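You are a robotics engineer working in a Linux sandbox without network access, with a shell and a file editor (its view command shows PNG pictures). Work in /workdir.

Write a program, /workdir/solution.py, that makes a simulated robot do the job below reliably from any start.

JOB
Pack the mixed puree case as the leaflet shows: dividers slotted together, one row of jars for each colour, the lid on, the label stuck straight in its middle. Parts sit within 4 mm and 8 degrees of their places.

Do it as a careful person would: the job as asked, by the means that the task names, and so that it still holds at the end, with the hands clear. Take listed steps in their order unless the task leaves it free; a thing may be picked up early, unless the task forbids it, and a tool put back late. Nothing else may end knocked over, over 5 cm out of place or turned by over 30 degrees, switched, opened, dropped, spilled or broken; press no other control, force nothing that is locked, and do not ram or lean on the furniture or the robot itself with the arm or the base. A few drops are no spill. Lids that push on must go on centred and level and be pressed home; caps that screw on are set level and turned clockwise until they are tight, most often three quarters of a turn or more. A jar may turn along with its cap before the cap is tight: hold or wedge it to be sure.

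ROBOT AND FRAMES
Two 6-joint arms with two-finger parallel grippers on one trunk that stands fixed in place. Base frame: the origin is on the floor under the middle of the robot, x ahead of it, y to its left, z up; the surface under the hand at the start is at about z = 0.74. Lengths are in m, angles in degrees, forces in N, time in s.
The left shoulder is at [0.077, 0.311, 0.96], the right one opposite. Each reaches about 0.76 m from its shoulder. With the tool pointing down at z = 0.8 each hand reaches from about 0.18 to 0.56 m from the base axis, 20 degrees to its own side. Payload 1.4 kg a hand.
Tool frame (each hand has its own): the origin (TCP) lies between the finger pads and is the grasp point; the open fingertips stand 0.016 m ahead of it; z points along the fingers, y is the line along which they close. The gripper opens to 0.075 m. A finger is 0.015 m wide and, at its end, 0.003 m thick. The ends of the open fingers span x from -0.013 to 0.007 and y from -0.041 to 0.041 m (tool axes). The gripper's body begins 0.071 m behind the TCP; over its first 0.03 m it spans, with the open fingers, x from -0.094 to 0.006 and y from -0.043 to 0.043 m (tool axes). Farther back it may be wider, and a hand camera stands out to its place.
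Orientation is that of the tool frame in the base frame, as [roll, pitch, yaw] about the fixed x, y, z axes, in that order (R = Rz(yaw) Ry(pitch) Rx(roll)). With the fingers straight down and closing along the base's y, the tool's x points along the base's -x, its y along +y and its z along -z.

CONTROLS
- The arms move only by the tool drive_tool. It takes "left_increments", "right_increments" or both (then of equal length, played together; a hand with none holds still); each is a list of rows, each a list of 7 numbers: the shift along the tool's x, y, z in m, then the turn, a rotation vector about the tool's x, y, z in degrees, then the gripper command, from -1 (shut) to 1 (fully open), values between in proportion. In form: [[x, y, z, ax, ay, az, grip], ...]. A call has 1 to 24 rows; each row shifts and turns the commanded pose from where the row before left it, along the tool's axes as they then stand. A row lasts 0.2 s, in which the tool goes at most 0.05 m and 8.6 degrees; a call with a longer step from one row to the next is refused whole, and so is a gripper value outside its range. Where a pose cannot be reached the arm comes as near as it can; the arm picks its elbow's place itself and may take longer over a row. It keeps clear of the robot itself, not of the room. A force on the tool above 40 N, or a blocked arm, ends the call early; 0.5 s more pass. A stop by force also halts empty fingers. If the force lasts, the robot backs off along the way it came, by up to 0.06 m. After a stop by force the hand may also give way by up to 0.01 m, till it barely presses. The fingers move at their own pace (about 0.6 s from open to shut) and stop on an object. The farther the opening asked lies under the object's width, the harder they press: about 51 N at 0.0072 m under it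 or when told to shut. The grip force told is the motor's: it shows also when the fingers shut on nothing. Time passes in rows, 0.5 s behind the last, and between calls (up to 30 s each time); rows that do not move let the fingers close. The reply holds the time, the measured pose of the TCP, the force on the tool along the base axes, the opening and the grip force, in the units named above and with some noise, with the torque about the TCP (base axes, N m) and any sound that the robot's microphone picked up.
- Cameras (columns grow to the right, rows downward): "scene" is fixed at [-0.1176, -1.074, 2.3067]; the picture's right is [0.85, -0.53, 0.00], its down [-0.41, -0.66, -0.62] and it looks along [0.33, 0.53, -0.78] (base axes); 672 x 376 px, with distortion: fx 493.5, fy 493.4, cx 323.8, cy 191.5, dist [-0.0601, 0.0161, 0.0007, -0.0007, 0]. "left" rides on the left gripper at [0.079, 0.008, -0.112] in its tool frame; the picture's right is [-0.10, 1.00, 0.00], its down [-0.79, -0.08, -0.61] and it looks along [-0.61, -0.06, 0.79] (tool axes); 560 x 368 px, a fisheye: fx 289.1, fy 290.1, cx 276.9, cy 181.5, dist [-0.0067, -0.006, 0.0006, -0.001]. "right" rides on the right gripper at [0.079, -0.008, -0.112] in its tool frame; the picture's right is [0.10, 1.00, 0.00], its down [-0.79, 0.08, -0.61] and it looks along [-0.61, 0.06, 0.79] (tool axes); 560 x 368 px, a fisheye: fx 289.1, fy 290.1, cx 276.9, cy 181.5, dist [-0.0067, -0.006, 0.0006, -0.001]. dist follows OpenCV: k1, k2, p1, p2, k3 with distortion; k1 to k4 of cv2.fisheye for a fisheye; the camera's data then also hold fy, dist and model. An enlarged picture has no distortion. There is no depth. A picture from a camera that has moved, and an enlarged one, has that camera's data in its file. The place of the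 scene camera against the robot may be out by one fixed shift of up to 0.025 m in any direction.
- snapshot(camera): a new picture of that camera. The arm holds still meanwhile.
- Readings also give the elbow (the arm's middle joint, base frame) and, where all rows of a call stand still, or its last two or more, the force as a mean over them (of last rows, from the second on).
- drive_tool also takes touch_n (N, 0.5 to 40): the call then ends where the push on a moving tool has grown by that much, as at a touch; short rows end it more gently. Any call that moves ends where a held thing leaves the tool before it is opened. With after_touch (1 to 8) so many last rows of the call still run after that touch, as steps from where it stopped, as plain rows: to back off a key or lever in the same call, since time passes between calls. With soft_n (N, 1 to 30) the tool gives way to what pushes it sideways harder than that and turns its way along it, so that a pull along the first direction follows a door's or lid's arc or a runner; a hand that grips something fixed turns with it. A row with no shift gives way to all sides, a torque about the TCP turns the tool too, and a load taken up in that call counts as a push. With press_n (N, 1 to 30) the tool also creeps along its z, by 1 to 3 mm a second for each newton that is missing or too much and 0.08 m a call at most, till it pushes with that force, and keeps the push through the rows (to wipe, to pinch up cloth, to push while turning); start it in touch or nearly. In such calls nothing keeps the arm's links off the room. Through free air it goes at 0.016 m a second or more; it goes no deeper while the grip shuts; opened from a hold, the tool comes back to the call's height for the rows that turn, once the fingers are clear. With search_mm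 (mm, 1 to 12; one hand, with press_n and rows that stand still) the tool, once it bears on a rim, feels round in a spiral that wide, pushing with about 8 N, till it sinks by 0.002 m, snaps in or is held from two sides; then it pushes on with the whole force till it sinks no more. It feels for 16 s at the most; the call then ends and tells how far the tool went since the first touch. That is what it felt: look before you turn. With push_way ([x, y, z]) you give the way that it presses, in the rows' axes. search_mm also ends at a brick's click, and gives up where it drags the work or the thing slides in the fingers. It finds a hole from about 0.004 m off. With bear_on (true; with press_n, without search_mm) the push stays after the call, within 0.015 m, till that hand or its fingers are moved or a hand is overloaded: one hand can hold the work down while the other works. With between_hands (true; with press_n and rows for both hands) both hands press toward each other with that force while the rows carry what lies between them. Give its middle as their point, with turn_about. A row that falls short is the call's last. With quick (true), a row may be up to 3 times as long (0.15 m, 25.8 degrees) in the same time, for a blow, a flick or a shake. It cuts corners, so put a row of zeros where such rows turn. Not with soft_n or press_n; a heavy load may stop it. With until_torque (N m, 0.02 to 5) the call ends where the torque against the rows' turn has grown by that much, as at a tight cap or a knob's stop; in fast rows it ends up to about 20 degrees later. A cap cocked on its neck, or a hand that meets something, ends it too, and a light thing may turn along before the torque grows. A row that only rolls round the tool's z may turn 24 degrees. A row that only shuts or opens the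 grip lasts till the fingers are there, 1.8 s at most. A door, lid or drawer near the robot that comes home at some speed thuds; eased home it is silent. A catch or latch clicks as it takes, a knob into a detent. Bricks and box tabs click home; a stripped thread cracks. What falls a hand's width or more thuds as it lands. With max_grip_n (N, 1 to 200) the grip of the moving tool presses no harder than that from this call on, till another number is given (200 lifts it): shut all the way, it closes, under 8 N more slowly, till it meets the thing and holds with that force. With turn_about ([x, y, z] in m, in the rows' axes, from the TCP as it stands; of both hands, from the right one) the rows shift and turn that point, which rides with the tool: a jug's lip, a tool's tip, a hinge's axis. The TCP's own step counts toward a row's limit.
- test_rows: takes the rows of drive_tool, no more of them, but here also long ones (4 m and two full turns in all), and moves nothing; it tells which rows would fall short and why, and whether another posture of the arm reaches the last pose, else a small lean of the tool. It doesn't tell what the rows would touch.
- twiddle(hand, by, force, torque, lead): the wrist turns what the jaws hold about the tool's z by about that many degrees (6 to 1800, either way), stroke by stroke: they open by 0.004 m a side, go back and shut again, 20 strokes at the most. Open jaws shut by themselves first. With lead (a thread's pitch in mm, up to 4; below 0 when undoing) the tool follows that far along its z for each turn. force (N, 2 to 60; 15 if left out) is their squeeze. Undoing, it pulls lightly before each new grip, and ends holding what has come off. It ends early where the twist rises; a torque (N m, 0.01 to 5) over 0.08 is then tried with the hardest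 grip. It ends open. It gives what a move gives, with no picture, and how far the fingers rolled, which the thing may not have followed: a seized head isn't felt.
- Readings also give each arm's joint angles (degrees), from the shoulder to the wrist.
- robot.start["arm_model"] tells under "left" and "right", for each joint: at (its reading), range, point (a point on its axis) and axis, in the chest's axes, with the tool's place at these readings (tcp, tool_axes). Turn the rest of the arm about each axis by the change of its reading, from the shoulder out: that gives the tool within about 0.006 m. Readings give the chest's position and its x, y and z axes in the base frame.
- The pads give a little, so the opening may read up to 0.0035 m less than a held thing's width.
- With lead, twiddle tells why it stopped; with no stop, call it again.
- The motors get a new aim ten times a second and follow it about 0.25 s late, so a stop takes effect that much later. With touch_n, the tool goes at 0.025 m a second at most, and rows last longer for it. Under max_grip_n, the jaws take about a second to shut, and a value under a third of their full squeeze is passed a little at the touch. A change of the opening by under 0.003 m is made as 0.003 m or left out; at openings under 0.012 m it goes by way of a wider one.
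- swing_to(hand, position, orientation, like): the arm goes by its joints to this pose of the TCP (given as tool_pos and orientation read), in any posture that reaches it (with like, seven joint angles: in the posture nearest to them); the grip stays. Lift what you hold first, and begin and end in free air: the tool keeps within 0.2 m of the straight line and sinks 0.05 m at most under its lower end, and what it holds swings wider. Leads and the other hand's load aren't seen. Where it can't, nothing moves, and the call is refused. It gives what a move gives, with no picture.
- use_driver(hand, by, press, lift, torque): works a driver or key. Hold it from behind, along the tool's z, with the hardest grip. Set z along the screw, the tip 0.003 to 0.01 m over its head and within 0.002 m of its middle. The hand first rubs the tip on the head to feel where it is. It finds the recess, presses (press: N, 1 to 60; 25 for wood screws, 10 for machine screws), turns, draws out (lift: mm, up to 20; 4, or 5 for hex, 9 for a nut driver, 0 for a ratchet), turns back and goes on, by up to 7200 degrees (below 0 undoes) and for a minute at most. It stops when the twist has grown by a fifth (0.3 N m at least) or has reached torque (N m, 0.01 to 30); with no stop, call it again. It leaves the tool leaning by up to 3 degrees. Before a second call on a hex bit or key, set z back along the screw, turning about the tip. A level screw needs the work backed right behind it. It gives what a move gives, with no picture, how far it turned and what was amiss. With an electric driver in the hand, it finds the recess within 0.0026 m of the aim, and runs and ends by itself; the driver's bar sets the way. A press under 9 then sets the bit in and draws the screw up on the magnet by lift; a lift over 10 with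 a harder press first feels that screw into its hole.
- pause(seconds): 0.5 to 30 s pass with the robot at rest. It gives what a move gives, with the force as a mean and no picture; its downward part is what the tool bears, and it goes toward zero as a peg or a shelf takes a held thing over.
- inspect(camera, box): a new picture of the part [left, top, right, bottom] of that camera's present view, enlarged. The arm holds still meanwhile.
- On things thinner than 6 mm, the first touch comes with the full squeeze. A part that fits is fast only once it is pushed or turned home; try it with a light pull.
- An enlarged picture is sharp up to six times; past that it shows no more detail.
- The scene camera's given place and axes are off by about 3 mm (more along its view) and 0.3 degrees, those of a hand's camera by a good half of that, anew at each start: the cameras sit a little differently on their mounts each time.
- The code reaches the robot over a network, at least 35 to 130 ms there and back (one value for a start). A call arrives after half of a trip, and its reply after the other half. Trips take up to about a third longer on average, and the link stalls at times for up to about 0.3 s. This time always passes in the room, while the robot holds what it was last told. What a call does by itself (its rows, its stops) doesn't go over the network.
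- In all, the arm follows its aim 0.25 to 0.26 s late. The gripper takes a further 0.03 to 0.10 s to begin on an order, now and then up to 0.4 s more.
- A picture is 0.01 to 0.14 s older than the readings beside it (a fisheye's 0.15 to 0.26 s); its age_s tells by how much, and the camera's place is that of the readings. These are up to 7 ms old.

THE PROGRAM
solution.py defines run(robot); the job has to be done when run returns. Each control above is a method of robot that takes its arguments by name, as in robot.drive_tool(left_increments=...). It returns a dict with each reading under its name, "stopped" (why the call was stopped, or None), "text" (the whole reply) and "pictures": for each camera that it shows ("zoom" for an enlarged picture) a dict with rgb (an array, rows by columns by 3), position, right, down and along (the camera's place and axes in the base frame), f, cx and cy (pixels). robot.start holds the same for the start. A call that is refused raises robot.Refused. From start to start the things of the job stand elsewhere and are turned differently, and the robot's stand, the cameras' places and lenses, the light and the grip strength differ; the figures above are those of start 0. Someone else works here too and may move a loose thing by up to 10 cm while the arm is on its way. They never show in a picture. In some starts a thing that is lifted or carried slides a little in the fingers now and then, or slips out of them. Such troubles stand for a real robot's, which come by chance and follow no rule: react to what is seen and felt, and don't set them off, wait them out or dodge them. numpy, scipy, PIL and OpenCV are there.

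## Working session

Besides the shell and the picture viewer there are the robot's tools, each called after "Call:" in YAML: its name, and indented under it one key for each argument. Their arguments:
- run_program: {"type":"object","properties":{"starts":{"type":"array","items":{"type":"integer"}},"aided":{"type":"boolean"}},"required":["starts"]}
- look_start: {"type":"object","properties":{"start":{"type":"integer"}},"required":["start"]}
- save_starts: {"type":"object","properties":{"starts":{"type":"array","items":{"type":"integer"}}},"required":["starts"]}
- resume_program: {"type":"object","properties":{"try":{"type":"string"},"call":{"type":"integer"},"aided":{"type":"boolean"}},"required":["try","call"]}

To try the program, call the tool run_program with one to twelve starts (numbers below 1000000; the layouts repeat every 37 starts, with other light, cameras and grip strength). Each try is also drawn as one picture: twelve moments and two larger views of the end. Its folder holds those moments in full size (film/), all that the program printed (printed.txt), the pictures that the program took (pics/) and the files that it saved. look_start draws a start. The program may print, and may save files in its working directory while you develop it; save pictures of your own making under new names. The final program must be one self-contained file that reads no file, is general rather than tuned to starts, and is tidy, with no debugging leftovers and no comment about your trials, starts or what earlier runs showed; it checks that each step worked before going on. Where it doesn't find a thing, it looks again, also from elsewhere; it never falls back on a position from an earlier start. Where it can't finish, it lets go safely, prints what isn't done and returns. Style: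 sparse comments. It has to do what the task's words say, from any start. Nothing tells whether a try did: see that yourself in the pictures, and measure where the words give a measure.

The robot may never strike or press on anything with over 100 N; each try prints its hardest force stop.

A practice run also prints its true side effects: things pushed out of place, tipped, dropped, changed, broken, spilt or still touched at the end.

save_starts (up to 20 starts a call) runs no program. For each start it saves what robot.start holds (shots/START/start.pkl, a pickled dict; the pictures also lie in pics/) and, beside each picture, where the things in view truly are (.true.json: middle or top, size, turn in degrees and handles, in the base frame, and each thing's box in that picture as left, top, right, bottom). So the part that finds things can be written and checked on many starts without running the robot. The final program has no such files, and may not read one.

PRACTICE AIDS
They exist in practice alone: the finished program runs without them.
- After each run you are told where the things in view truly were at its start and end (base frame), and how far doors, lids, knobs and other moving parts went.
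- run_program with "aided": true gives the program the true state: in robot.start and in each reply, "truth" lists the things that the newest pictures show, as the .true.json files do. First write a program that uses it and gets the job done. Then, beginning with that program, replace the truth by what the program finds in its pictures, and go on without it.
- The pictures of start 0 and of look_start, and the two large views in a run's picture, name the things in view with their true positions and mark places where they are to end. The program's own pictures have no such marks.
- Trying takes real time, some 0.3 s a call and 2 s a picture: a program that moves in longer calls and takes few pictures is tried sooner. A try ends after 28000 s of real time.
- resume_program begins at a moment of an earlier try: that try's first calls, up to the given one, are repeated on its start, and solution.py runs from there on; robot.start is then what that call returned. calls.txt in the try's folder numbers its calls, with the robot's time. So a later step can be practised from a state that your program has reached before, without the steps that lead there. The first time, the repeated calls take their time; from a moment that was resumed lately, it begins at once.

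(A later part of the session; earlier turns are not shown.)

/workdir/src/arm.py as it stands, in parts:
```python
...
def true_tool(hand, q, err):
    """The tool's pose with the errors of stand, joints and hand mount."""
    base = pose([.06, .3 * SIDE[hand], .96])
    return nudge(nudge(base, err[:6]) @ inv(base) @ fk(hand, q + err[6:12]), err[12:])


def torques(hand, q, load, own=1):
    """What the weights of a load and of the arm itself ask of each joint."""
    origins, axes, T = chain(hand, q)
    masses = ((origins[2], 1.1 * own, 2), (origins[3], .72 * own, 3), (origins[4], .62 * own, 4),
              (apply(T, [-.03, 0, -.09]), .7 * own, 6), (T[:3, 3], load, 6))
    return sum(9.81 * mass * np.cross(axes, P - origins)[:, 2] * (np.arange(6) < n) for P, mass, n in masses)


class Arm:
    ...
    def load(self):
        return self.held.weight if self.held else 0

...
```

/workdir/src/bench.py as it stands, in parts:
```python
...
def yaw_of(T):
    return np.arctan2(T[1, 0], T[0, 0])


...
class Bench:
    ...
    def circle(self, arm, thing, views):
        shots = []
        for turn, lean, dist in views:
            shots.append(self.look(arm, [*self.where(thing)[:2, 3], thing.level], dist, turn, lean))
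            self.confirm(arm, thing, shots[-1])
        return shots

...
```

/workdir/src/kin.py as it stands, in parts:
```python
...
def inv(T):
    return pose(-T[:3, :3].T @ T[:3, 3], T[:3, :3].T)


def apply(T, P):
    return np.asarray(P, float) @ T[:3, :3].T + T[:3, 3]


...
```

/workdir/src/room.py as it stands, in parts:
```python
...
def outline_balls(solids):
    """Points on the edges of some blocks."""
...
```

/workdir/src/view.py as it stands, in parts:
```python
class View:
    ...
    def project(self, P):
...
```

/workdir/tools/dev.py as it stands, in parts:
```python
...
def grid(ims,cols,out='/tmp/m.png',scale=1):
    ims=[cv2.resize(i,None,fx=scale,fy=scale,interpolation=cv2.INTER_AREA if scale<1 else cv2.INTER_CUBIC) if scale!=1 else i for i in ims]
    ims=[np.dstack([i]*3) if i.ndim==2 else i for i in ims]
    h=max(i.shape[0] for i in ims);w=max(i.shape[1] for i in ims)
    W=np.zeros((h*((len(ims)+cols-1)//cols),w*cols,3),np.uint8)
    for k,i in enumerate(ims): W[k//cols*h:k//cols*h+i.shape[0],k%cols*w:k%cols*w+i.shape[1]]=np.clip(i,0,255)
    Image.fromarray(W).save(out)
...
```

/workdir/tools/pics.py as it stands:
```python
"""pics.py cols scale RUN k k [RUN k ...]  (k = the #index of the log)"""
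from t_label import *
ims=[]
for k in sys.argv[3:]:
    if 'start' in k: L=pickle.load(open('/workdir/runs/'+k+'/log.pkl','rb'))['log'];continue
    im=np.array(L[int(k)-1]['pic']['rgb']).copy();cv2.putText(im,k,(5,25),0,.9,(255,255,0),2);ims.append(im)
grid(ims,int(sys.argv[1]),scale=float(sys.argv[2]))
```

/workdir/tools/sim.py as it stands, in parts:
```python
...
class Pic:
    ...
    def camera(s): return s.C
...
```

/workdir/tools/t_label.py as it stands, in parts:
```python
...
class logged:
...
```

View /tmp/m.png

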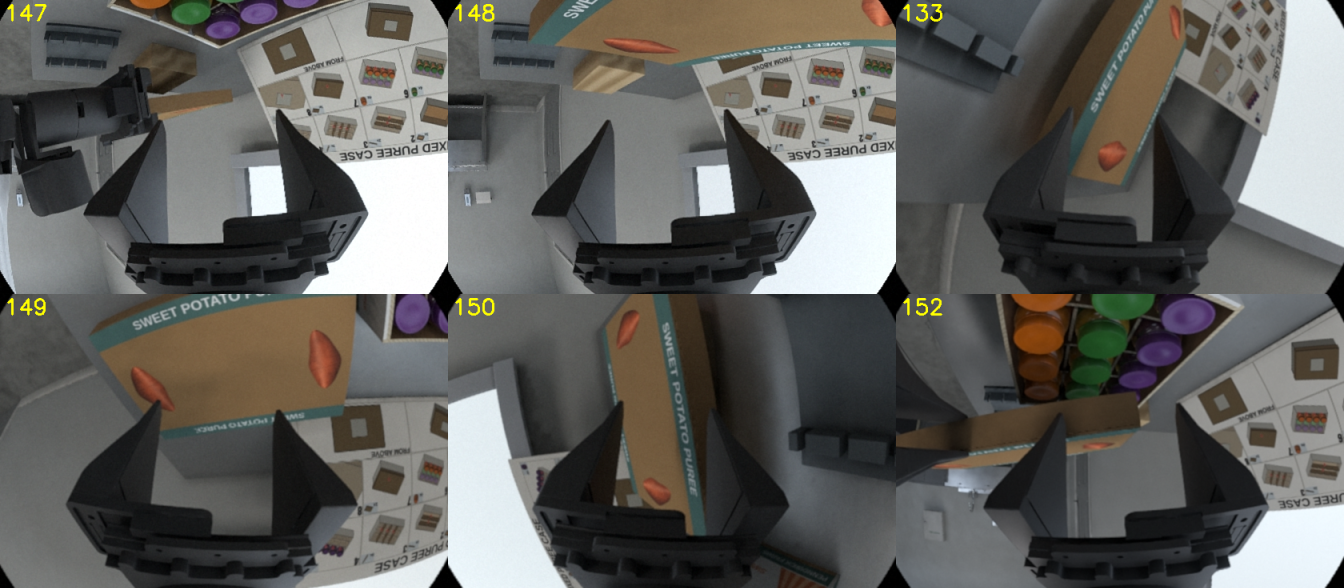

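```bash
cd /workdir; ls runs/048_start10 runs/048_start10/film | head -40; sed -n '850,866p' runs/048_start10/calls.txt; sed -n '906,926p' runs/048_start10/calls.txt; cat src/dbg.py | head -70
```

```text
runs/048_start10:
calls.txt
film
film.png
log.pkl
log.txt
pics
printed.txt
solution.py
state.pkl
state_0.pkl
state_130.pkl
state_170.pkl
state_211.pkl
state_254.pkl
state_295.pkl
state_340.pkl
state_343.pkl
state_425.pkl
state_470.pkl
state_516.pkl
state_562.pkl
state_607.pkl
state_650.pkl
state_723.pkl
state_761.pkl
state_800.pkl
state_841.pkl
state_861.pkl
state_862.pkl
state_87.pkl
state_925.pkl
state_944.pkl
state_963.pkl
state_982.pkl

runs/048_start10/film:
00_0s.png
01_58s.png
02_117s.png
850 1209.6 s snapshot
851 1211.8 s drive_tool
852 1212.8 s drive_tool
853 1213.9 s drive_tool
854 1214.9 s drive_tool
855 1215.9 s drive_tool
856 1218.1 s drive_tool
857 1219.1 s drive_tool
858 1220.0 s drive_tool
859 1221.0 s drive_tool
860 1222.0 s drive_tool
861 1223.8 s drive_tool
862 1225.6 s drive_tool
863 1227.4 s drive_tool
864 1228.2 s swing_to
865 1232.4 s drive_tool
866 1233.8 s drive_tool
906 1317.0 s snapshot
907 1321.5 s drive_tool
908 1327.0 s drive_tool
909 1328.1 s drive_tool
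910 1328.2 s snapshot
911 1330.2 s drive_tool
912 1331.2 s drive_tool
913 1333.2 s drive_tool
914 1334.1 s drive_tool
915 1337.1 s drive_tool
916 1339.9 s drive_tool
917 1341.1 s drive_tool
918 1343.8 s drive_tool
919 1344.8 s drive_tool
920 1350.3 s drive_tool
921 1351.0 s drive_tool
922 1351.1 s snapshot
923 1359.5 s drive_tool
924 1360.4 s drive_tool
925 1360.5 s snapshot
926 1366.0 s drive_tool


import pickle, traceback
np.set_printoptions(precision=1, suppress=True, linewidth=200)
SHOTS = []
CALLS = [0]
class Counted:
    def __init__(s, robot): s._r = robot; s.start = robot.start; s.Refused = robot.Refused
    def __getattr__(s, k):
        f = getattr(s._r, k)
        def g(**kw):
            r = f(**kw); CALLS[0] += 1
            return r
        return g
def LOG(*a):
    out = []
    if a[0] == 'text' and not a[1]: return
    if a[0] == 'job': globals()['JOB'] = a[1]; return
    if a[0] == 'state': save_state(a[1], 'state_%d.pkl' % CALLS[0]); a = ('state', len(a[1].undone()))
    for x in a:
        if isinstance(x, dict): out.append('n%d/%d odd%.1f d%s %s' % (x['count'], x['seen'].sum(), x['odd'], x['shift'][:3] * 1e3, np.degrees(x['shift'][3:])))
        elif isinstance(x, np.ndarray) and x.shape == (4, 4): out.append('(%.4f %.4f %.4f|%s)' % (*x[:3, 3], Rot.from_matrix(x[:3, :3]).as_euler('xyz', degrees=True)))
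        elif isinstance(x, tuple): out.append('(' + ' '.join('%.3g' % v for v in x) + ')')
        elif isinstance(x, (float, np.floating)): out.append('%.4g' % x)
        else: out.append(str(x))
    if a[0] == 'check' and a[3] is None or a[0] == 'way': return
    with open('log.txt', 'a') as f: f.write('#%d/%d ' % (len(SHOTS), CALLS[0]) + ' '.join(out) + '\n')
def _picture(self, arm):
    reply = self.robot.snapshot(camera=arm.hand)
    q0 = arm.q.copy()
    s = Shot(reply['pictures'][arm.hand], arm)
    SHOTS.append(dict(q0=q0, q=arm.q.copy(), tag='', truth=reply.get('truth'), tool=arm.tool(), in_hand=arm.in_hand, hand=arm.hand, pic=s.pic, opening=arm.opening, link=s.link, mount=arm.mount, err=arm.err.copy(),
                      held={h: (a.held.name, a.tool() @ a.in_hand) for h, a in self.arms.items() if a.held},
                      things={t.name: self.where(t) for t in self.standing + list(self.packed)}))
    return s
Bench.picture = _picture
MOVES = []
_follow = Arm.follow
def _f(self, path, *a, **k):
    q0, way = self.q.copy(), self.way.copy()
    _follow(self, path, *a, **k)
    MOVES.append(dict(hand=self.hand, k=len(SHOTS), n=len(path), q0=q0, way0=way, way=self.way.copy(), q=self.q.copy(), want=path[-1] - self.play, cmd=ik(self.hand, self.cmd)[0], w=self.held.weight if self.held else 0, bias=self.bias.copy(), fr=self.friction.copy()))
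Arm.follow = _f
_init = Shot.__init__
def _shot(self, pic, arm):
    _init(self, pic, arm); self.pic = pic
Shot.__init__ = _shot
def save_state(job, path):
    n = lambda t: t and t.name
    arms = {h: {k: (n(v) if k == 'held' else v) for k, v in vars(a).items() if k not in ('robot', 'first', 'partner')} for h, a in job.arms.items()}
    pickle.dump(dict(arms=arms, cal=(job.cal.slots, job.cal.x, job.cal.P), standing=[n(t) for t in job.standing], rack=[n(t) for t in job.rack.strips],
                     packed={n(t): T for t, T in job.packed.items()}, rest={k: v for k, v in vars(job).items() if isinstance(v, (np.ndarray, float, int))}), open(path, 'wb'))
def load_state(robot, path):
    S = pickle.load(open(path, 'rb'))
    def init(a, robot, hand): a.robot = robot; a.first = None; vars(a).update(S['arms'][hand])
    Arm.__init__ = init
    job = Job(robot); job.jars = [Jar(c, i) for c in Jar.HUES for i in range(4)]
    by = {t.name: t for t in job.jars + job.strips + [job.case, job.rack, job.lid, job.label]}; by[None] = None
    job.cal.slots, job.cal.x, job.cal.P = S['cal']; vars(job).update(S['rest'])
    if job.lid_on: job.lid.z = job.lid.level = .818
    job.standing = [by[n] for n in S['standing']]; job.rack.strips = [by[n] for n in S['rack']]; job.packed = {by[n]: T for n, T in S['packed'].items()}
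    for a in job.arms.values(): a.held = by[a.held]
    return job
_run = run
def run(robot):
    try: _run(Counted(robot))
    except Exception: LOG(traceback.format_exc()); print(traceback.format_exc().splitlines()[-1][:150])
    if 'JOB' in globals(): save_state(JOB, 'state.pkl')
    pickle.dump(dict(log=SHOTS, moves=MOVES, truth=robot.start.get('truth')), open('log.pkl', 'wb'))
```

View /workdir/runs/048_start10/film.png

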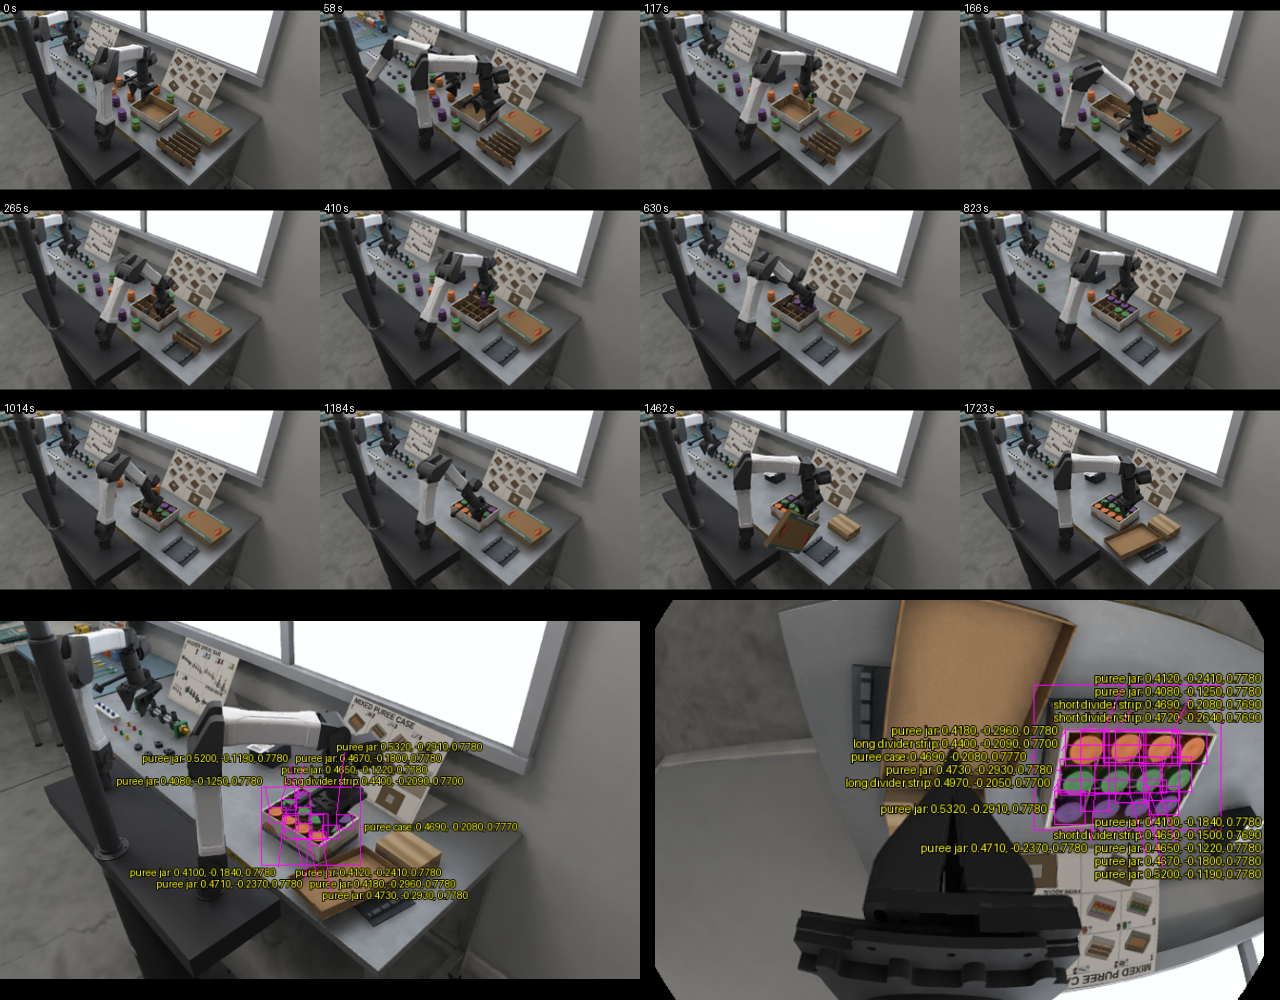

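```bash
cd /workdir/tools; cat t_label.py | head -30; cat > t_tmp.py <<'EOF'
from t_label import *
D_=pickle.load(open('/workdir/runs/048_start10/log.pkl','rb'))
L=D_['log']
for k in (133,150):
    err=L[k-1]['err']
    for m in D_['moves']:
        if m['k']==k and m['hand']=='right':
            a,b=true_tool('right',m['q'],err),true_tool('right',m['want'],err)
            print(k,m['n'],np.round(a[:3,3]*1e3,1),np.round((b-a)[:3,3]*1e3,1),np.round(np.degrees(m['want']-m['q']),2),np.round(np.degrees(m['q'])))
    print({n:(np.round(T[:3,3]*1e3),round(np.degrees(yaw_of(T)),1)) for n,T in L[k-1]['things'].items() if n in('lid','rack','case')})
EOF
python3 t_tmp.py; sed -n '/^class Lid/,/^class Label/p' ../src/models.py; python3 pics.py 2 1.1 048_start10 133 148 150 151
```

```text
from dev import *
g=load('kin','view','track','shot','arm','world','find','models','room');globals().update(g)
class logged:
    def __init__(s,path): s.L=pickle.load(open(path if '/' in path else f'/workdir/runs/{path}/log.pkl','rb'))['log']
    def __len__(s): return len(s.L)
    def __getitem__(s,k):
        if isinstance(k,slice): return (s[i] for i in range(*k.indices(len(s.L))))
        e=s.L[k];a=FakeArm(e['hand'],e['mount']);a.opening=e['opening'];a.q=e['link'].copy();a.err=e['err'][:18]
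        if len(e['err'])>18: a.q+=e['err'][18:]*(a.q-[0,.4,1.4,1.,1.57,0])
        t=Shot(e['pic'],a);t.e=e;return t
def top(s,c,z,half=.08,res=.0004):
    x,y=np.meshgrid(np.arange(half,-half,-res),np.arange(half,-half,-res),indexing='ij')
    P=np.stack([x+c[0],y+c[1],0*x+z],-1);v,seen=s.at(s.raw.astype(np.float32),P);return v*(.3+.7*seen[...,None])
if __name__=='__main__':
    ims=[]
    import re
    for st in (3,0,13):
        S=logged(f'/workdir/runs/015_start{st}/log.pkl')
        c=[float(v) for v in re.search(r'label \S+ \((\S+) (\S+)',open(f'/workdir/runs/015_start{st}/log.txt').read()).groups()]
        print(st,len(S),c)
        ims+=[top(s,c,.815,.08,.0006) for s in S[-4:]]
    grid(ims,4)
133 6 [ 465.7 -578.9  797.8] [-3.3  4.9 -6. ] [ 0.01  0.06  1.72 -0.34 -0.01 -0.78] [-52.  77.  41.  63. 151.   5.]
133 1 [ 465.3 -567.9  787.3] [ 2.4 -0.8  3.7] [ 0.29 -0.19 -1.    0.59 -0.62  0.15] [-51.  77.  45.  60. 152.   3.]
133 1 [ 466.7 -569.1  792.6] [ 0.9  0.2 -1.9] [ 0.22  0.03 -0.09 -0.28 -0.62  0.31] [-51.  77.  44.  61. 152.   2.]
133 1 [ 470.6 -572.9  796.5] [-3.   3.9 -6. ] [ 0.06  0.75  0.05  0.88 -0.18  0.31] [-51.  76.  44.  60. 151.   2.]
133 1 [ 468.7 -571.   798.1] [-1.6  2.3 -8.8] [ 0.06  0.75  0.56 -0.61 -0.16  0.23] [-51.  76.  44.  61. 151.   3.]
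133 6 [ 486.1 -552.6  791.3] [ 0.2  0.1 -2.8] [ 0.06  0.62 -0.66  0.28 -0.07  0.41] [-48.  74.  50.  53. 151.  -3.]
133 1 [ 486.9 -553.   794. ] [-0.5  0.6 -5.2] [ 0.03  0.8  -0.44  0.07 -0.07  0.41] [-48.  74.  50.  53. 151.  -3.]
133 1 [ 487.8 -554.3  798.4] [-1.5  1.8 -9.9] [ 0.    0.92  0.57 -0.95 -0.07 -0.33] [-48.  74.  49.  54. 151.  -2.]
133 1 [ 487.1 -554.5  797. ] [-1.3  1.8 -9.6] [ 0.    0.92  0.51 -0.93 -0.07 -0.48] [-48.  74.  49.  54. 151.  -2.]
133 1 [ 487.5 -554.8  795.8] [-1.6  2.1 -8.6] [ 0.    0.79  0.56 -0.71 -0.07 -0.48] [-48.  74.  49.  54. 151.  -2.]
133 4 [ 488.5 -553.1  846.4] [-1.1  1.2 -4.9] [ 0.02  0.43  0.3  -0.12 -0.14 -0.04] [-48.  69.  47.  60. 153.  -3.]
133 15 [ 279.1 -447.9 1006.3] [ 0.9 -1.7 -6.1] [-0.15  0.72  0.68 -0.83 -0.02  0.44] [-33.   1.  98.  73.  95.  24.]
133 11 [ 424.2 -211.   939.6] [-3.7 -2.8 -3.1] [-0.32  0.32  0.23  0.73  0.07  0.08] [13. 21. 88. 57. 92. -1.]
class Lid(Thing):
    """The origin is the middle of the top face."""
    name, pattern, level, yaws = 'lid', LID_PATTERN, .7965, range(0, 180, 5)
    A, B, BAND, H, WALL = .125, .0927, .0705, .028, .003
    GROUND, z, lift, strong, weight, width = (.135, .103), .7965, .001, .1, .05, .028
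    solids = [block(-A, A, -B, B, -H, 0)]

    def edges(self, eye):
        a, b, c, h = self.A, self.B, self.BAND, self.H
        E = []
        for s in (1, -1):
            E += [edge([-a + .004, s * y, 0], [a - .004, s * y, 0], [0, side, 0], step=.007) for y, side in ((c, -s), (b, s))]
            E += [edge([s * a, t * (c + .003), 0], [s * a, t * (b - .003), 0], [s, 0, 0]) for t in (1, -1)]
            if s * eye[1] > b + .04:
                E.append(edge([-a + .004, s * b, -h], [a - .004, s * b, -h], [0, 0, 1], step=.01))
            if s * eye[0] > a + .04:
                E.append(edge([s * a, -b + .004, -h], [s * a, b - .004, -h], [0, 0, 1], step=.01))
            elif s * eye[0] < a - .01:
                E.append(edge([s * a, -c + .004, 0], [s * a, c - .004, 0], [-s, 0, 0]))
        return np.concatenate(E)

    def maps(self, shot):
        return [mix(shot, [1, -1, 0])]


class Label(Thing):Traceback (most recent call last):
  File "/workdir/tools/t_tmp.py", line 10, in <module>
    print({n:(np.round(T[:3,3]*1e3),round(np.degrees(yaw_of(T)),1)) for n,T in L[k-1]['things'].items() if n in('lid','rack','case')})
                                                     ^^^^^^
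NameError: name 'yaw_of' is not defined
```

View /tmp/m.png

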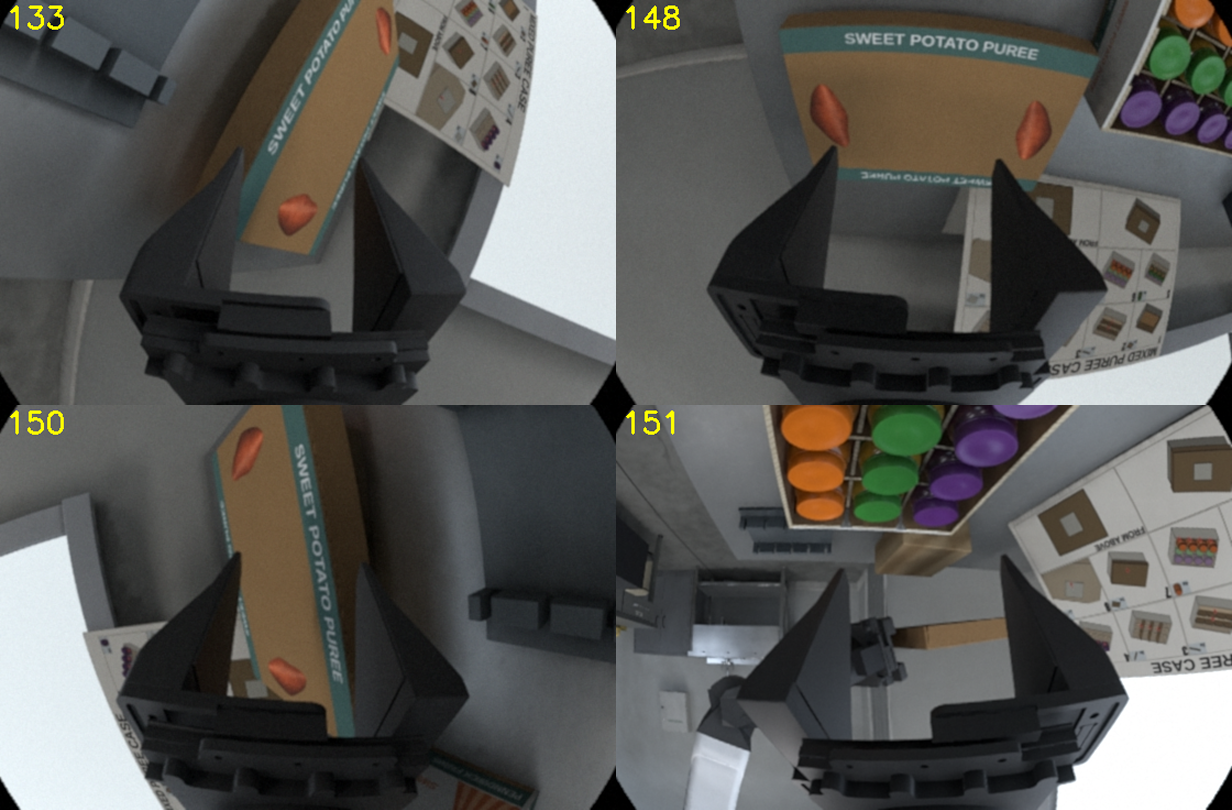

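```bash
cd /workdir/tools; cat > t_tmp.py <<'EOF'
from t_label import *
np.set_printoptions(precision=2,suppress=True,linewidth=220)
D_=pickle.load(open('/workdir/runs/048_start10/log.pkl','rb'))
L=D_['log']
for k in (132,133,150):
    err=L[k-1]['err']
    for m in D_['moves']:
        if m['k']==k and m['hand']=='right':
            a,b=true_tool('right',m['q'],err),true_tool('right',m['want'],err)
            print(k,'%2d'%m['n'],'dz %5.1f'%((b-a)[2,3]*1e3),'moved',np.degrees(m['q']-m['q0'])[1:4],'short',np.degrees(m['want']-m['q'])[1:4],'lag',np.degrees(m['cmd']-m['q'])[1:4],'bias',np.degrees(m['bias'])[1:4],'fr',np.degrees(m['fr'])[1:4],torques('right',m['q'],0)[1:4])
EOF
python3 t_tmp.py
```

```text
132 26 dz  -2.7 moved [ 22.8  -10.18  11.44] short [ 0.56 -0.2   0.13] lag [ 1.43 -1.75  1.24] bias [ 0.33 -0.58  0.11] fr [1.16 1.08 1.07] [-12.55  -4.82   0.14]
133  6 dz  -6.0 moved [ 5.26 -0.86 -5.24] short [ 0.06  1.72 -0.34] lag [ 0.79 -0.04 -1.25] bias [-0.09 -0.17 -0.06] fr [1.08 1.   1.11] [-12.68  -4.75   0.12]
133  1 dz   3.7 moved [-0.26  3.94 -2.7 ] short [-0.19 -1.    0.59] lag [-1.84 -0.51 -0.53] bias [-0.09 -0.17  0.04] fr [1.08 1.   1.09] [-12.56  -4.64   0.14]
133  1 dz  -1.9 moved [-0.22 -0.95  0.92] short [ 0.03 -0.09 -0.28] lag [-1.89 -1.11  0.63] bias [-0.19 -0.17  0.04] fr [1.1  1.   1.09] [-12.59  -4.68   0.14]
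133  1 dz  -6.0 moved [-0.72 -0.15 -1.21] short [0.75 0.05 0.88] lag [-1.29 -1.21  0.15] bias [-0.19 -0.18  0.04] fr [1.1  1.   1.09] [-12.63  -4.74   0.1 ]
133  1 dz  -8.8 moved [ 0.16 -0.5   1.55] short [ 0.75  0.56 -0.61] lag [-1.45 -0.71  0.3 ] bias [-0.19 -0.18  0.04] fr [1.1  1.   1.09] [-12.62  -4.73   0.12]
133  6 dz  -2.8 moved [-2.17  6.19 -8.43] short [ 0.62 -0.66  0.28] lag [-1.43  0.07 -0.76] bias [-0.27 -0.59  0.22] fr [1.12 0.92 1.05] [-12.52  -4.71   0.03]
133  1 dz  -5.2 moved [-0.18 -0.26  0.26] short [ 0.8  -0.44  0.07] lag [-1.34 -1.82  1.09] bias [-0.26 -0.59  0.22] fr [1.11 0.92 1.05] [-12.53  -4.73   0.02]
133  1 dz  -9.9 moved [-0.12 -1.01  1.02] short [ 0.92  0.57 -0.95] lag [-1.22 -1.04  0.33] bias [-0.26 -0.49  0.11] fr [1.11 0.9  1.03] [-12.56  -4.76   0.02]
133  1 dz  -9.6 moved [ 0.12  0.09 -0.08] short [ 0.92  0.51 -0.93] lag [ 0.79  0.6  -1.58] bias [-0.26 -0.49  0.11] fr [1.11 0.9  1.03] [-12.56  -4.75   0.02]
133  1 dz  -8.6 moved [ 0.18 -0.09 -0.22] short [ 0.79  0.56 -0.71] lag [ 0.9   0.92 -1.62] bias [-0.25 -0.39  0.01] fr [1.12 0.92 1.05] [-12.57  -4.75   0.02]
133  4 dz  -4.9 moved [-2.07 -1.23  3.51] short [ 0.43  0.3  -0.12] lag [-1.68 -1.11  0.96] bias [-0.34 -0.33 -0.02] fr [1.14 0.91 1.05] [-12.5   -4.9    0.02]
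133 15 dz  -6.1 moved [-68.72  50.21  12.74] short [ 0.72  0.68 -0.83] lag [-1.08  1.16  0.15] bias [-0.1   0.02 -0.43] fr [1.09 0.98 0.96] [-5.25 -5.17 -0.15]
133 11 dz  -3.1 moved [ 20.99  -9.74 -15.69] short [0.32 0.23 0.73] lag [ 0.81 -0.84 -0.75] bias [-0.21  0.09 -0.04] fr [1.07 0.96 0.89] [-8.22 -5.27 -0.25]
150  5 dz  -6.8 moved [ 10.69  -1.8  -10.65] short [0.34 0.68 0.32] lag [ 0.9  -0.78 -0.93] bias [-0.15 -0.04 -0.04] fr [1.09 0.91 0.85] [-7.89 -2.56 -1.27]
150  1 dz  -7.0 moved [ 0.63 -0.6  -0.05] short [ 0.55 -0.    0.78] lag [ 1.02 -1.01  0.99] bias [-0.13 -0.06 -0.04] fr [1.1  0.92 0.85] [-7.95 -2.55 -1.27]
150  6 dz  -7.8 moved [ 2.35 -6.23  3.55] short [0.52 0.06 1.  ] lag [ 0.98 -0.97  1.37] bias [-0.12 -0.05  0.29] fr [1.1  0.92 0.92] [-8.53 -2.89 -1.28]
150  1 dz  -6.2 moved [-0.01 -0.06  0.57] short [0.52 0.12 0.42] lag [ 0.99 -0.91  1.19] bias [-0.12 -0.05  0.29] fr [1.1  0.92 0.92] [-8.53 -2.89 -1.27]
150  9 dz   0.3 moved [ -1.01   5.33 -14.96] short [ 0.25 -0.47 -0.02] lag [-1.62  0.24 -1.35] bias [-0.12 -0.37 -0.04] fr [1.1  0.85 0.98] [-8.18 -2.64 -1.38]
150  9 dz  -7.6 moved [-19.14  -0.58  18.6 ] short [ 0.55  0.64 -0.19] lag [-1.29 -0.8   0.06] bias [-0.07 -0.04 -0.45] fr [1.09 0.79 0.9 ] [-7.5  -4.23 -1.39]
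```

```bash
cd /workdir/tools; cat > t_tmp.py <<'EOF'
from t_label import *
np.set_printoptions(precision=2,suppress=True,linewidth=220)
D_=pickle.load(open('/workdir/runs/048_start10/log.pkl','rb'))
L=D_['log']
for k in (132,133,150):
    err=L[k-1]['err']
    for m in D_['moves']:
        if m['k']==k and m['hand']=='right':
            q=m['q']-Arm.GIVE*torques('right',m['q'],m['w'])
            a,b=true_tool('right',q,err),true_tool('right',m['want'],err)
            print(k,'%2d'%m['n'],'at',np.round(a[:3,3]*1e3),'d',np.round((b-a)[:3,3]*1e3,1),'moved',np.degrees(m['q']-m['q0'])[1:4],'short',np.degrees(m['want']-q),'lag',np.degrees(m['cmd']-m['q'])[1:4])
EOF
python3 t_tmp.py
```

```text
132 26 at [ 462. -572.  834.] d [ 0.5 -1.4  3.8] moved [ 22.8  -10.18  11.44] short [-0.15 -0.19 -0.3   0.18  0.53  0.24] lag [ 1.43 -1.75  1.24]
133  6 at [ 464. -577.  791.] d [-1.7  3.1  0.6] moved [ 5.26 -0.86 -5.24] short [ 0.01 -0.7   1.62 -0.3   0.13 -0.78] lag [ 0.79 -0.04 -1.25]
133  1 at [ 464. -566.  781.] d [ 4.1 -2.7 10.2] moved [-0.26  3.94 -2.7 ] short [ 0.29 -0.95 -1.09  0.64 -0.48  0.15] lag [-1.84 -0.51 -0.53]
133  1 at [ 465. -567.  786.] d [ 2.5 -1.6  4.6] moved [-0.22 -0.95  0.92] short [ 0.22 -0.72 -0.19 -0.23 -0.48  0.31] lag [-1.89 -1.11  0.63]
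133  1 at [ 469. -571.  790.] d [-1.4  2.1  0.7] moved [-0.72 -0.15 -1.21] short [ 0.06 -0.   -0.04  0.91 -0.05  0.31] lag [-1.29 -1.21  0.15]
133  1 at [ 467. -569.  792.] d [ 0.   0.5 -2.2] moved [ 0.16 -0.5   1.55] short [ 0.06 -0.    0.46 -0.57 -0.02  0.23] lag [-1.45 -0.71  0.3 ]
133  6 at [ 484. -551.  785.] d [ 2.1 -1.7  3.8] moved [-2.17  6.19 -8.43] short [ 0.06 -0.13 -0.75  0.29  0.07  0.41] lag [-1.43  0.07 -0.76]
133  1 at [ 485. -551.  787.] d [ 1.3 -1.2  1.4] moved [-0.18 -0.26  0.26] short [ 0.03  0.05 -0.53  0.08  0.07  0.41] lag [-1.34 -1.82  1.09]
133  1 at [ 486. -553.  792.] d [ 0.3  0.1 -3.2] moved [-0.12 -1.01  1.02] short [ 0.    0.17  0.47 -0.94  0.07 -0.33] lag [-1.22 -1.04  0.33]
133  1 at [ 485. -553.  790.] d [ 0.5  0.  -2.9] moved [ 0.12  0.09 -0.08] short [ 0.    0.17  0.42 -0.92  0.07 -0.48] lag [ 0.79  0.6  -1.58]
133  1 at [ 486. -553.  789.] d [ 0.2  0.3 -1.9] moved [ 0.18 -0.09 -0.22] short [ 0.    0.04  0.47 -0.7   0.07 -0.48] lag [ 0.9   0.92 -1.62]
133  4 at [ 487. -552.  840.] d [ 0.2 -0.   1.8] moved [-2.07 -1.23  3.51] short [ 0.02 -0.32  0.2  -0.11 -0.   -0.04] lag [-1.68 -1.11  0.96]
133 15 at [ 279. -448. 1005.] d [ 1.1 -1.9 -4.3] moved [-68.72  50.21  12.74] short [-0.15  0.41  0.58 -0.88 -0.01  0.44] lag [-1.08  1.16  0.15]
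133 11 at [ 423. -211.  936.] d [-2.7 -2.6  0.5] moved [ 20.99  -9.74 -15.69] short [-0.32 -0.17  0.12  0.64  0.07  0.08] lag [ 0.81 -0.84 -0.75]
150  5 at [ 477. -477.  794.] d [-3.3  0.7 -1.5] moved [ 10.69  -1.8  -10.65] short [-0.04 -0.13  0.63 -0.13  0.06 -0.11] lag [ 0.9  -0.78 -0.93]
150  1 at [ 479. -478.  791.] d [-0.8 -1.  -1.6] moved [ 0.63 -0.6  -0.05] short [-0.23  0.07 -0.05  0.33  0.27  0.02] lag [ 1.02 -1.01  0.99]
150  6 at [ 501. -490.  790.] d [-1.6 -1.2 -1.9] moved [ 2.35 -6.23  3.55] short [-0.23  0.01  0.    0.55  0.14  0.18] lag [ 0.98 -0.97  1.37]
150  1 at [ 500. -490.  788.] d [-0.7 -0.8 -0.3] moved [-0.01 -0.06  0.57] short [-0.14  0.01  0.06 -0.02  0.08  0.06] lag [ 0.99 -0.91  1.19]
150  9 at [ 497. -491.  827.] d [5.1 1.3 6.4] moved [ -1.01   5.33 -14.96] short [ 0.28 -0.25 -0.53 -0.54  0.07 -0.1 ] lag [-1.62  0.24 -1.35]
150  9 at [ 503. -491.  916.] d [-1.1  1.2 -1.4] moved [-19.14  -0.58  18.6 ] short [ 0.02  0.09  0.55 -0.71  0.31  0.31] lag [-1.29 -0.8   0.06]
```

```bash
cd /workdir/tools; cat > ov.py <<'EOF'
"""ov.py cols scale RUN k.. : pictures with held things' expected outlines"""
from t_label import *
from t_label import g
S=logged(sys.argv[3]);ims=[]
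import itertools
for k in sys.argv[4:]:
    s=S[int(k)-1];im=np.array(s.e['pic']['rgb']).copy()
    for h,(n,T) in list(s.e['held'].items())+[(None,x) for x in s.e['things'].items() if x[0] in('case','lid','label','rack')]:
        sol={'lid':Lid,'case':Case,'label':Label,'rack':Rack}.get(n,Jar if 'jar' in n else None)
        if sol is None: continue
        P=outline_balls(sol.solids)[:,:3];Q=apply(inv(s.camera())@T,P);uv=s.project(Q[Q[:,2]>.01])
        for u in uv:
            if np.isfinite(u).all() and abs(u).max()<2000: cv2.circle(im,tuple(int(v) for v in u),1,(255,0,0) if h else (0,255,255),-1)
    cv2.putText(im,k,(5,25),0,.9,(255,255,0),2);ims.append(im)
grid(ims,int(sys.argv[1]),scale=float(sys.argv[2]))
EOF
python3 ov.py 2 1.1 048_start10 151 152 156 160
```

```text
(no output)
```

View /tmp/m.png

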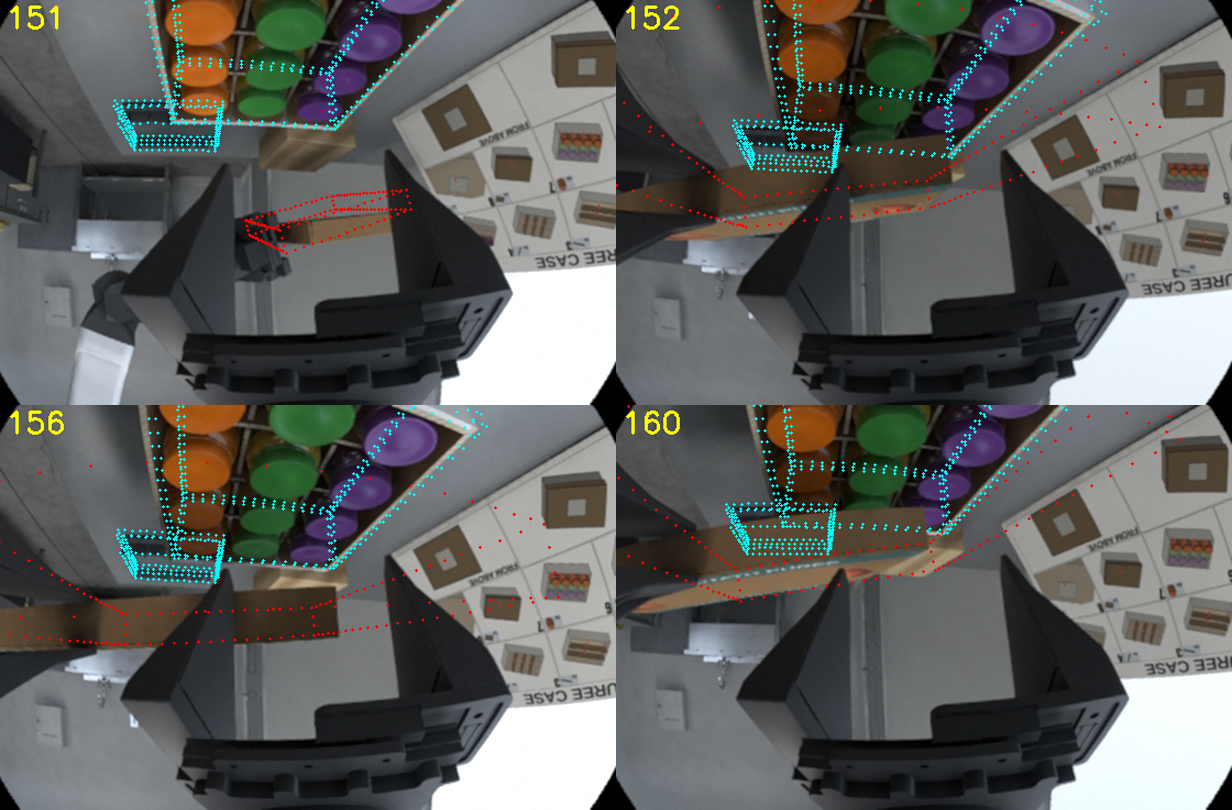

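```bash
cd /workdir/tools; cat mklay.py; grep -h "lid plan" ../runs/04[0-8]_start*/log.txt | cut -c1-100; grep -H "watch lid" ../runs/04[038]_start*/log.txt | cut -c9-120
```

```text
"layouts/N.pkl from the first pictures' beliefs in runs"
import glob,pickle,os,re,sys
os.makedirs('/workdir/layouts',exist_ok=True)
for f in sorted(glob.glob('/workdir/runs/0*_start*/log.pkl'))[::-1]:
    n=int(re.search(r'start(\d+)',f)[1])%37
    if os.path.exists(f'/workdir/layouts/{n}.pkl') or int(f.split('/')[3][:3])<14: continue
    L=pickle.load(open(f,'rb'))['log']
    for e in L:
        t=e.get('things',{})
        if sum('jar' in k for k in t)==12 and all(k in t for k in('lid','label','rack','case')):
            pickle.dump(t,open(f'/workdir/layouts/{n}.pkl','wb'));print(n,f.split('/')[3],*[(k,(t[k][:2,3]*1e3).round().astype(int).tolist()) for k in('case','rack','lid','label')]);break
#114 note lid plan (0.4530 -0.5787 0.7700|[ 0.   0.  31.4]) [90. 12. 12.]
#124 note lid plan (0.5142 -0.5006 0.7691|[ 0.   0.  -3.6]) [90. 12. 12.]
#110 note lid plan (0.4630 -0.2025 0.7692|[ 0.   0.  -1.3]) [90. 42. 24.]
#127 note lid plan (0.4543 -0.2126 0.7694|[  0.    0.  -10.8]) [90. 42. 30.]
#110/815 note lid plan (0.5766 -0.5346 0.7694|[ 0.  0. 35.]) [90. 12. 12.]
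#111/800 note lid plan (0.4685 -0.5102 0.7695|[  0.    0.  -11.1]) [90. 18. 12.]
#115/815 note lid plan (0.4522 -0.5792 0.7698|[ 0.   0.  31.4]) [90. 12. 12.]
#131/917 note lid plan (0.5525 -0.2777 0.7694|[ 0.  0. -7.]) [-90.  18.  12.]
#143/930 note lid plan (0.5704 -0.4483 0.7696|[  0.    0.  -15.9]) [-90.  18.  12.]
#127/854 note lid plan (0.4935 -0.4255 0.7699|[  0.    0.  -15.3]) [-90.  24.  18.]
#132/846 note lid plan (0.4792 -0.5627 0.7703|[ 0.   0.  41.1]) [90. 30. 18.]
#149/906 note lid plan (0.4917 -0.4816 0.7700|[  0.    0.  -29.2]) [-90.  30.  18.]
#145/915 note lid plan (0.5474 -0.3703 0.7692|[  0.    0.  -15.3]) [-90.  18.  12.]
#117/829 note lid plan (0.4565 -0.4384 0.7693|[0.  0.  8.5]) [90. 18. 12.]
040_start12/log.txt:#122 watch lid n143/153 odd0.7 d[-0.2  1.4  1. ] [-0.9 -0.5 -0.4]
040_start12/log.txt:#123 watch lid n120/120 odd0.3 d[-0.5 -0.2 -0.3] [ 0.1 -0.  -0.1]
040_start12/log.txt:#124 watch lid n133/133 odd0.4 d[-0.3  0.2  0.2] [ 0.2 -0.1  0. ]
040_start12/log.txt:#125 watch lid n133/133 odd0.9 d[-0.3  0.4  1. ] [-0.1  0.1  0.1]
040_start12/log.txt:#126 watch lid n138/138 odd0.4 d[0.5 0.8 0.4] [-0.1 -0.   0.2]
040_start3/log.txt:#132 watch lid n113/128 odd0.4 d[ 1.1  1.4 -0.2] [-0.4  0.6  0.8]
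040_start3/log.txt:#133 watch lid n133/142 odd1.7 d[ 1.4  0.6 -1.9] [ 0.9 -0.6  0.2]
040_start3/log.txt:#134 watch lid n143/147 odd1.4 d[-1.6 -1.1  1.6] [-0.7  0.3 -0.3]
040_start3/log.txt:#135 watch lid n142/147 odd1.8 d[-1.7 -1.   2.2] [-0.8  0.4 -0.3]
040_start3/log.txt:#136 watch lid n146/149 odd1.3 d[-1.4 -0.7  1.1] [-0.4  0.4 -0.3]
040_start9/log.txt:#135 watch lid n171/185 odd0.4 d[-1.   2.2  0.5] [-0.6  0.1 -1. ]
040_start9/log.txt:#136 watch lid n155/157 odd0.7 d[ 1.1  0.  -0.2] [-0.1 -0.1  0.1]
040_start9/log.txt:#137 watch lid n151/157 odd1.3 d[-1.6 -0.4 -0. ] [-0.   0.1 -0.1]
040_start9/log.txt:#138 watch lid n159/159 odd1.1 d[-1.  -0.7 -0.8] [0.1 0.1 0. ]
040_start9/log.txt:#139 watch lid n151/160 odd0.5 d[-0.2 -0.6 -0. ] [0.1 0.1 0.1]
043_start0/log.txt:#118/842 watch lid n154/160 odd1.3 d[-1.4  7.   4.6] [-1.6 -2.   1.1]
043_start0/log.txt:#119/844 watch lid n159/177 odd0.2 d[ 0.1  0.2 -0.2] [-0.   0.1 -0. ]
043_start0/log.txt:#120/849 watch lid n170/188 odd0.5 d[ 0.4  0.5 -0.4] [0.  0.1 0. ]
043_start0/log.txt:#121/851 watch lid n162/165 odd0.7 d[ 0.4 -0.3 -0.8] [ 0.   0.4 -0.3]
043_start0/log.txt:#122/853 watch lid n164/165 odd0.8 d[ 0.6 -0.4 -0.9] [ 0.   0.5 -0.4]
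043_start1/log.txt:#119/827 watch lid n118/121 odd1.6 d[-7.7 -4.9 -3.5] [ 0.5  1.3 -3.8]
043_start1/log.txt:#120/829 watch lid n135/138 odd0.4 d[-0.4  0.2  0.3] [ 0.1 -0.2  0. ]
043_start1/log.txt:#121/831 watch lid n139/142 odd0.3 d[ 0.3 -0.  -0.3] [ 0.  0. -0.]
043_start1/log.txt:#122/833 watch lid n141/144 odd0.7 d[ 0.8 -0.1  0.3] [0.1 0.1 0.1]
043_start1/log.txt:#123/835 watch lid n142/145 odd0.8 d[ 0.4 -0.9 -0.1] [ 0.2  0.  -0.3]
043_start12/log.txt:#123/842 watch lid n145/155 odd0.7 d[-0.6  2.2  0.9] [-1.  -0.4 -0.3]
043_start12/log.txt:#124/844 watch lid n122/122 odd0.7 d[-0.3  0.4  1. ] [ 0.1 -0.2  0. ]
043_start12/log.txt:#125/848 watch lid n134/134 odd0.4 d[ 0.2 -0.1  0.2] [0.  0.1 0.1]
043_start12/log.txt:#126/850 watch lid n135/135 odd0.3 d[-0.1  0.1 -0.1] [0.  0.1 0.1]
043_start12/log.txt:#127/852 watch lid n139/139 odd0.4 d[ 0.  -0.2 -0.2] [0.3 0.1 0. ]
043_start2/log.txt:#139/938 watch lid n166/167 odd0.4 d[-1.3  0.8  0.8] [-0.  -0.7 -0.3]
043_start2/log.txt:#140/940 watch lid n143/164 odd0.8 d[-1.1 -0.3  0.3] [ 0.   0.2 -0.1]
043_start2/log.txt:#141/943 watch lid n150/168 odd0.7 d[-0.2  0.2 -1. ] [ 0.1 -0.   0.1]
043_start2/log.txt:#142/945 watch lid n155/164 odd0.3 d[ 0.2 -0.1  0. ] [-0.  -0.2 -0. ]
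043_start2/log.txt:#143/947 watch lid n157/166 odd0.4 d[ 0.2 -0.5  0.4] [-0.1  0.   0.1]
043_start4/log.txt:#151/951 watch lid n117/135 odd1.8 d[-7.5 -9.4  1.1] [-0.2  0.  -3.4]
043_start4/log.txt:#152/953 watch lid n114/124 odd0.8 d[-0.8  0.5 -0.9] [ 0.4  0.1 -0. ]
043_start4/log.txt:#153/956 watch lid n133/134 odd0.4 d[ 0.6 -0.  -0.3] [0.  0.1 0.1]
043_start4/log.txt:#154/958 watch lid n135/144 odd0.5 d[ 0.6 -0.2  0.2] [-0.1  0.   0.1]
043_start4/log.txt:#155/960 watch lid n138/146 odd1.0 d[-0.4 -0.6  1. ] [-0.2  0.3 -0.1]
043_start5/log.txt:#135/876 watch lid n145/165 odd0.8 d[-3.   1.5  1.6] [-0.5  0.4 -1.7]
043_start5/log.txt:#136/878 watch lid n161/182 odd0.9 d[ 0.8  0.8 -0.5] [ 0.3 -0.1  0. ]
043_start5/log.txt:#137/880 watch lid n168/188 odd0.8 d[-0.8 -0.6 -0.2] [ 0.1  0.2 -0.1]
043_start5/log.txt:#138/882 watch lid n168/189 odd0.6 d[-0.6 -0.4 -0.7] [ 0.2  0.1 -0. ]
043_start5/log.txt:#139/884 watch lid n154/169 odd0.9 d[-1.4 -0.5  0.3] [ 0.   0.2 -0.4]
048_start10/log.txt:#152/925 watch lid None
048_start10/log.txt:#156/944 watch lid n35/114 odd1.2 d[-4.3  0.3  3.9] [ 0.1 -0.6 -1.5]
048_start10/log.txt:#160/963 watch lid n53/135 odd4.3 d[-3.2  0.5  3.1] [ -1.3 -12.6  -0. ]
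048_start10/log.txt:#164/982 watch lid n55/133 odd4.5 d[-3.1  0.7  2.3] [ -1.2 -13.6   0.1]
048_start10/log.txt:#168/1001 watch lid n57/134 odd4.7 d[-3.4  0.3  1.2] [ -1.1 -14.3   0. ]
048_start13/log.txt:#148/937 watch lid n113/115 odd1.9 d[ 7.  -5.1  0. ] [-0.5 -2.5  1.7]
048_start8/log.txt:#120/852 watch lid n91/95 odd0.9 d[2.6 5.5 0.4] [-0.7  0.2  1.6]
048_start8/log.txt:#121/854 watch lid n107/108 odd1.5 d[ 1.8  1.5 -1.6] [ 0.9 -0.3  0.4]
```

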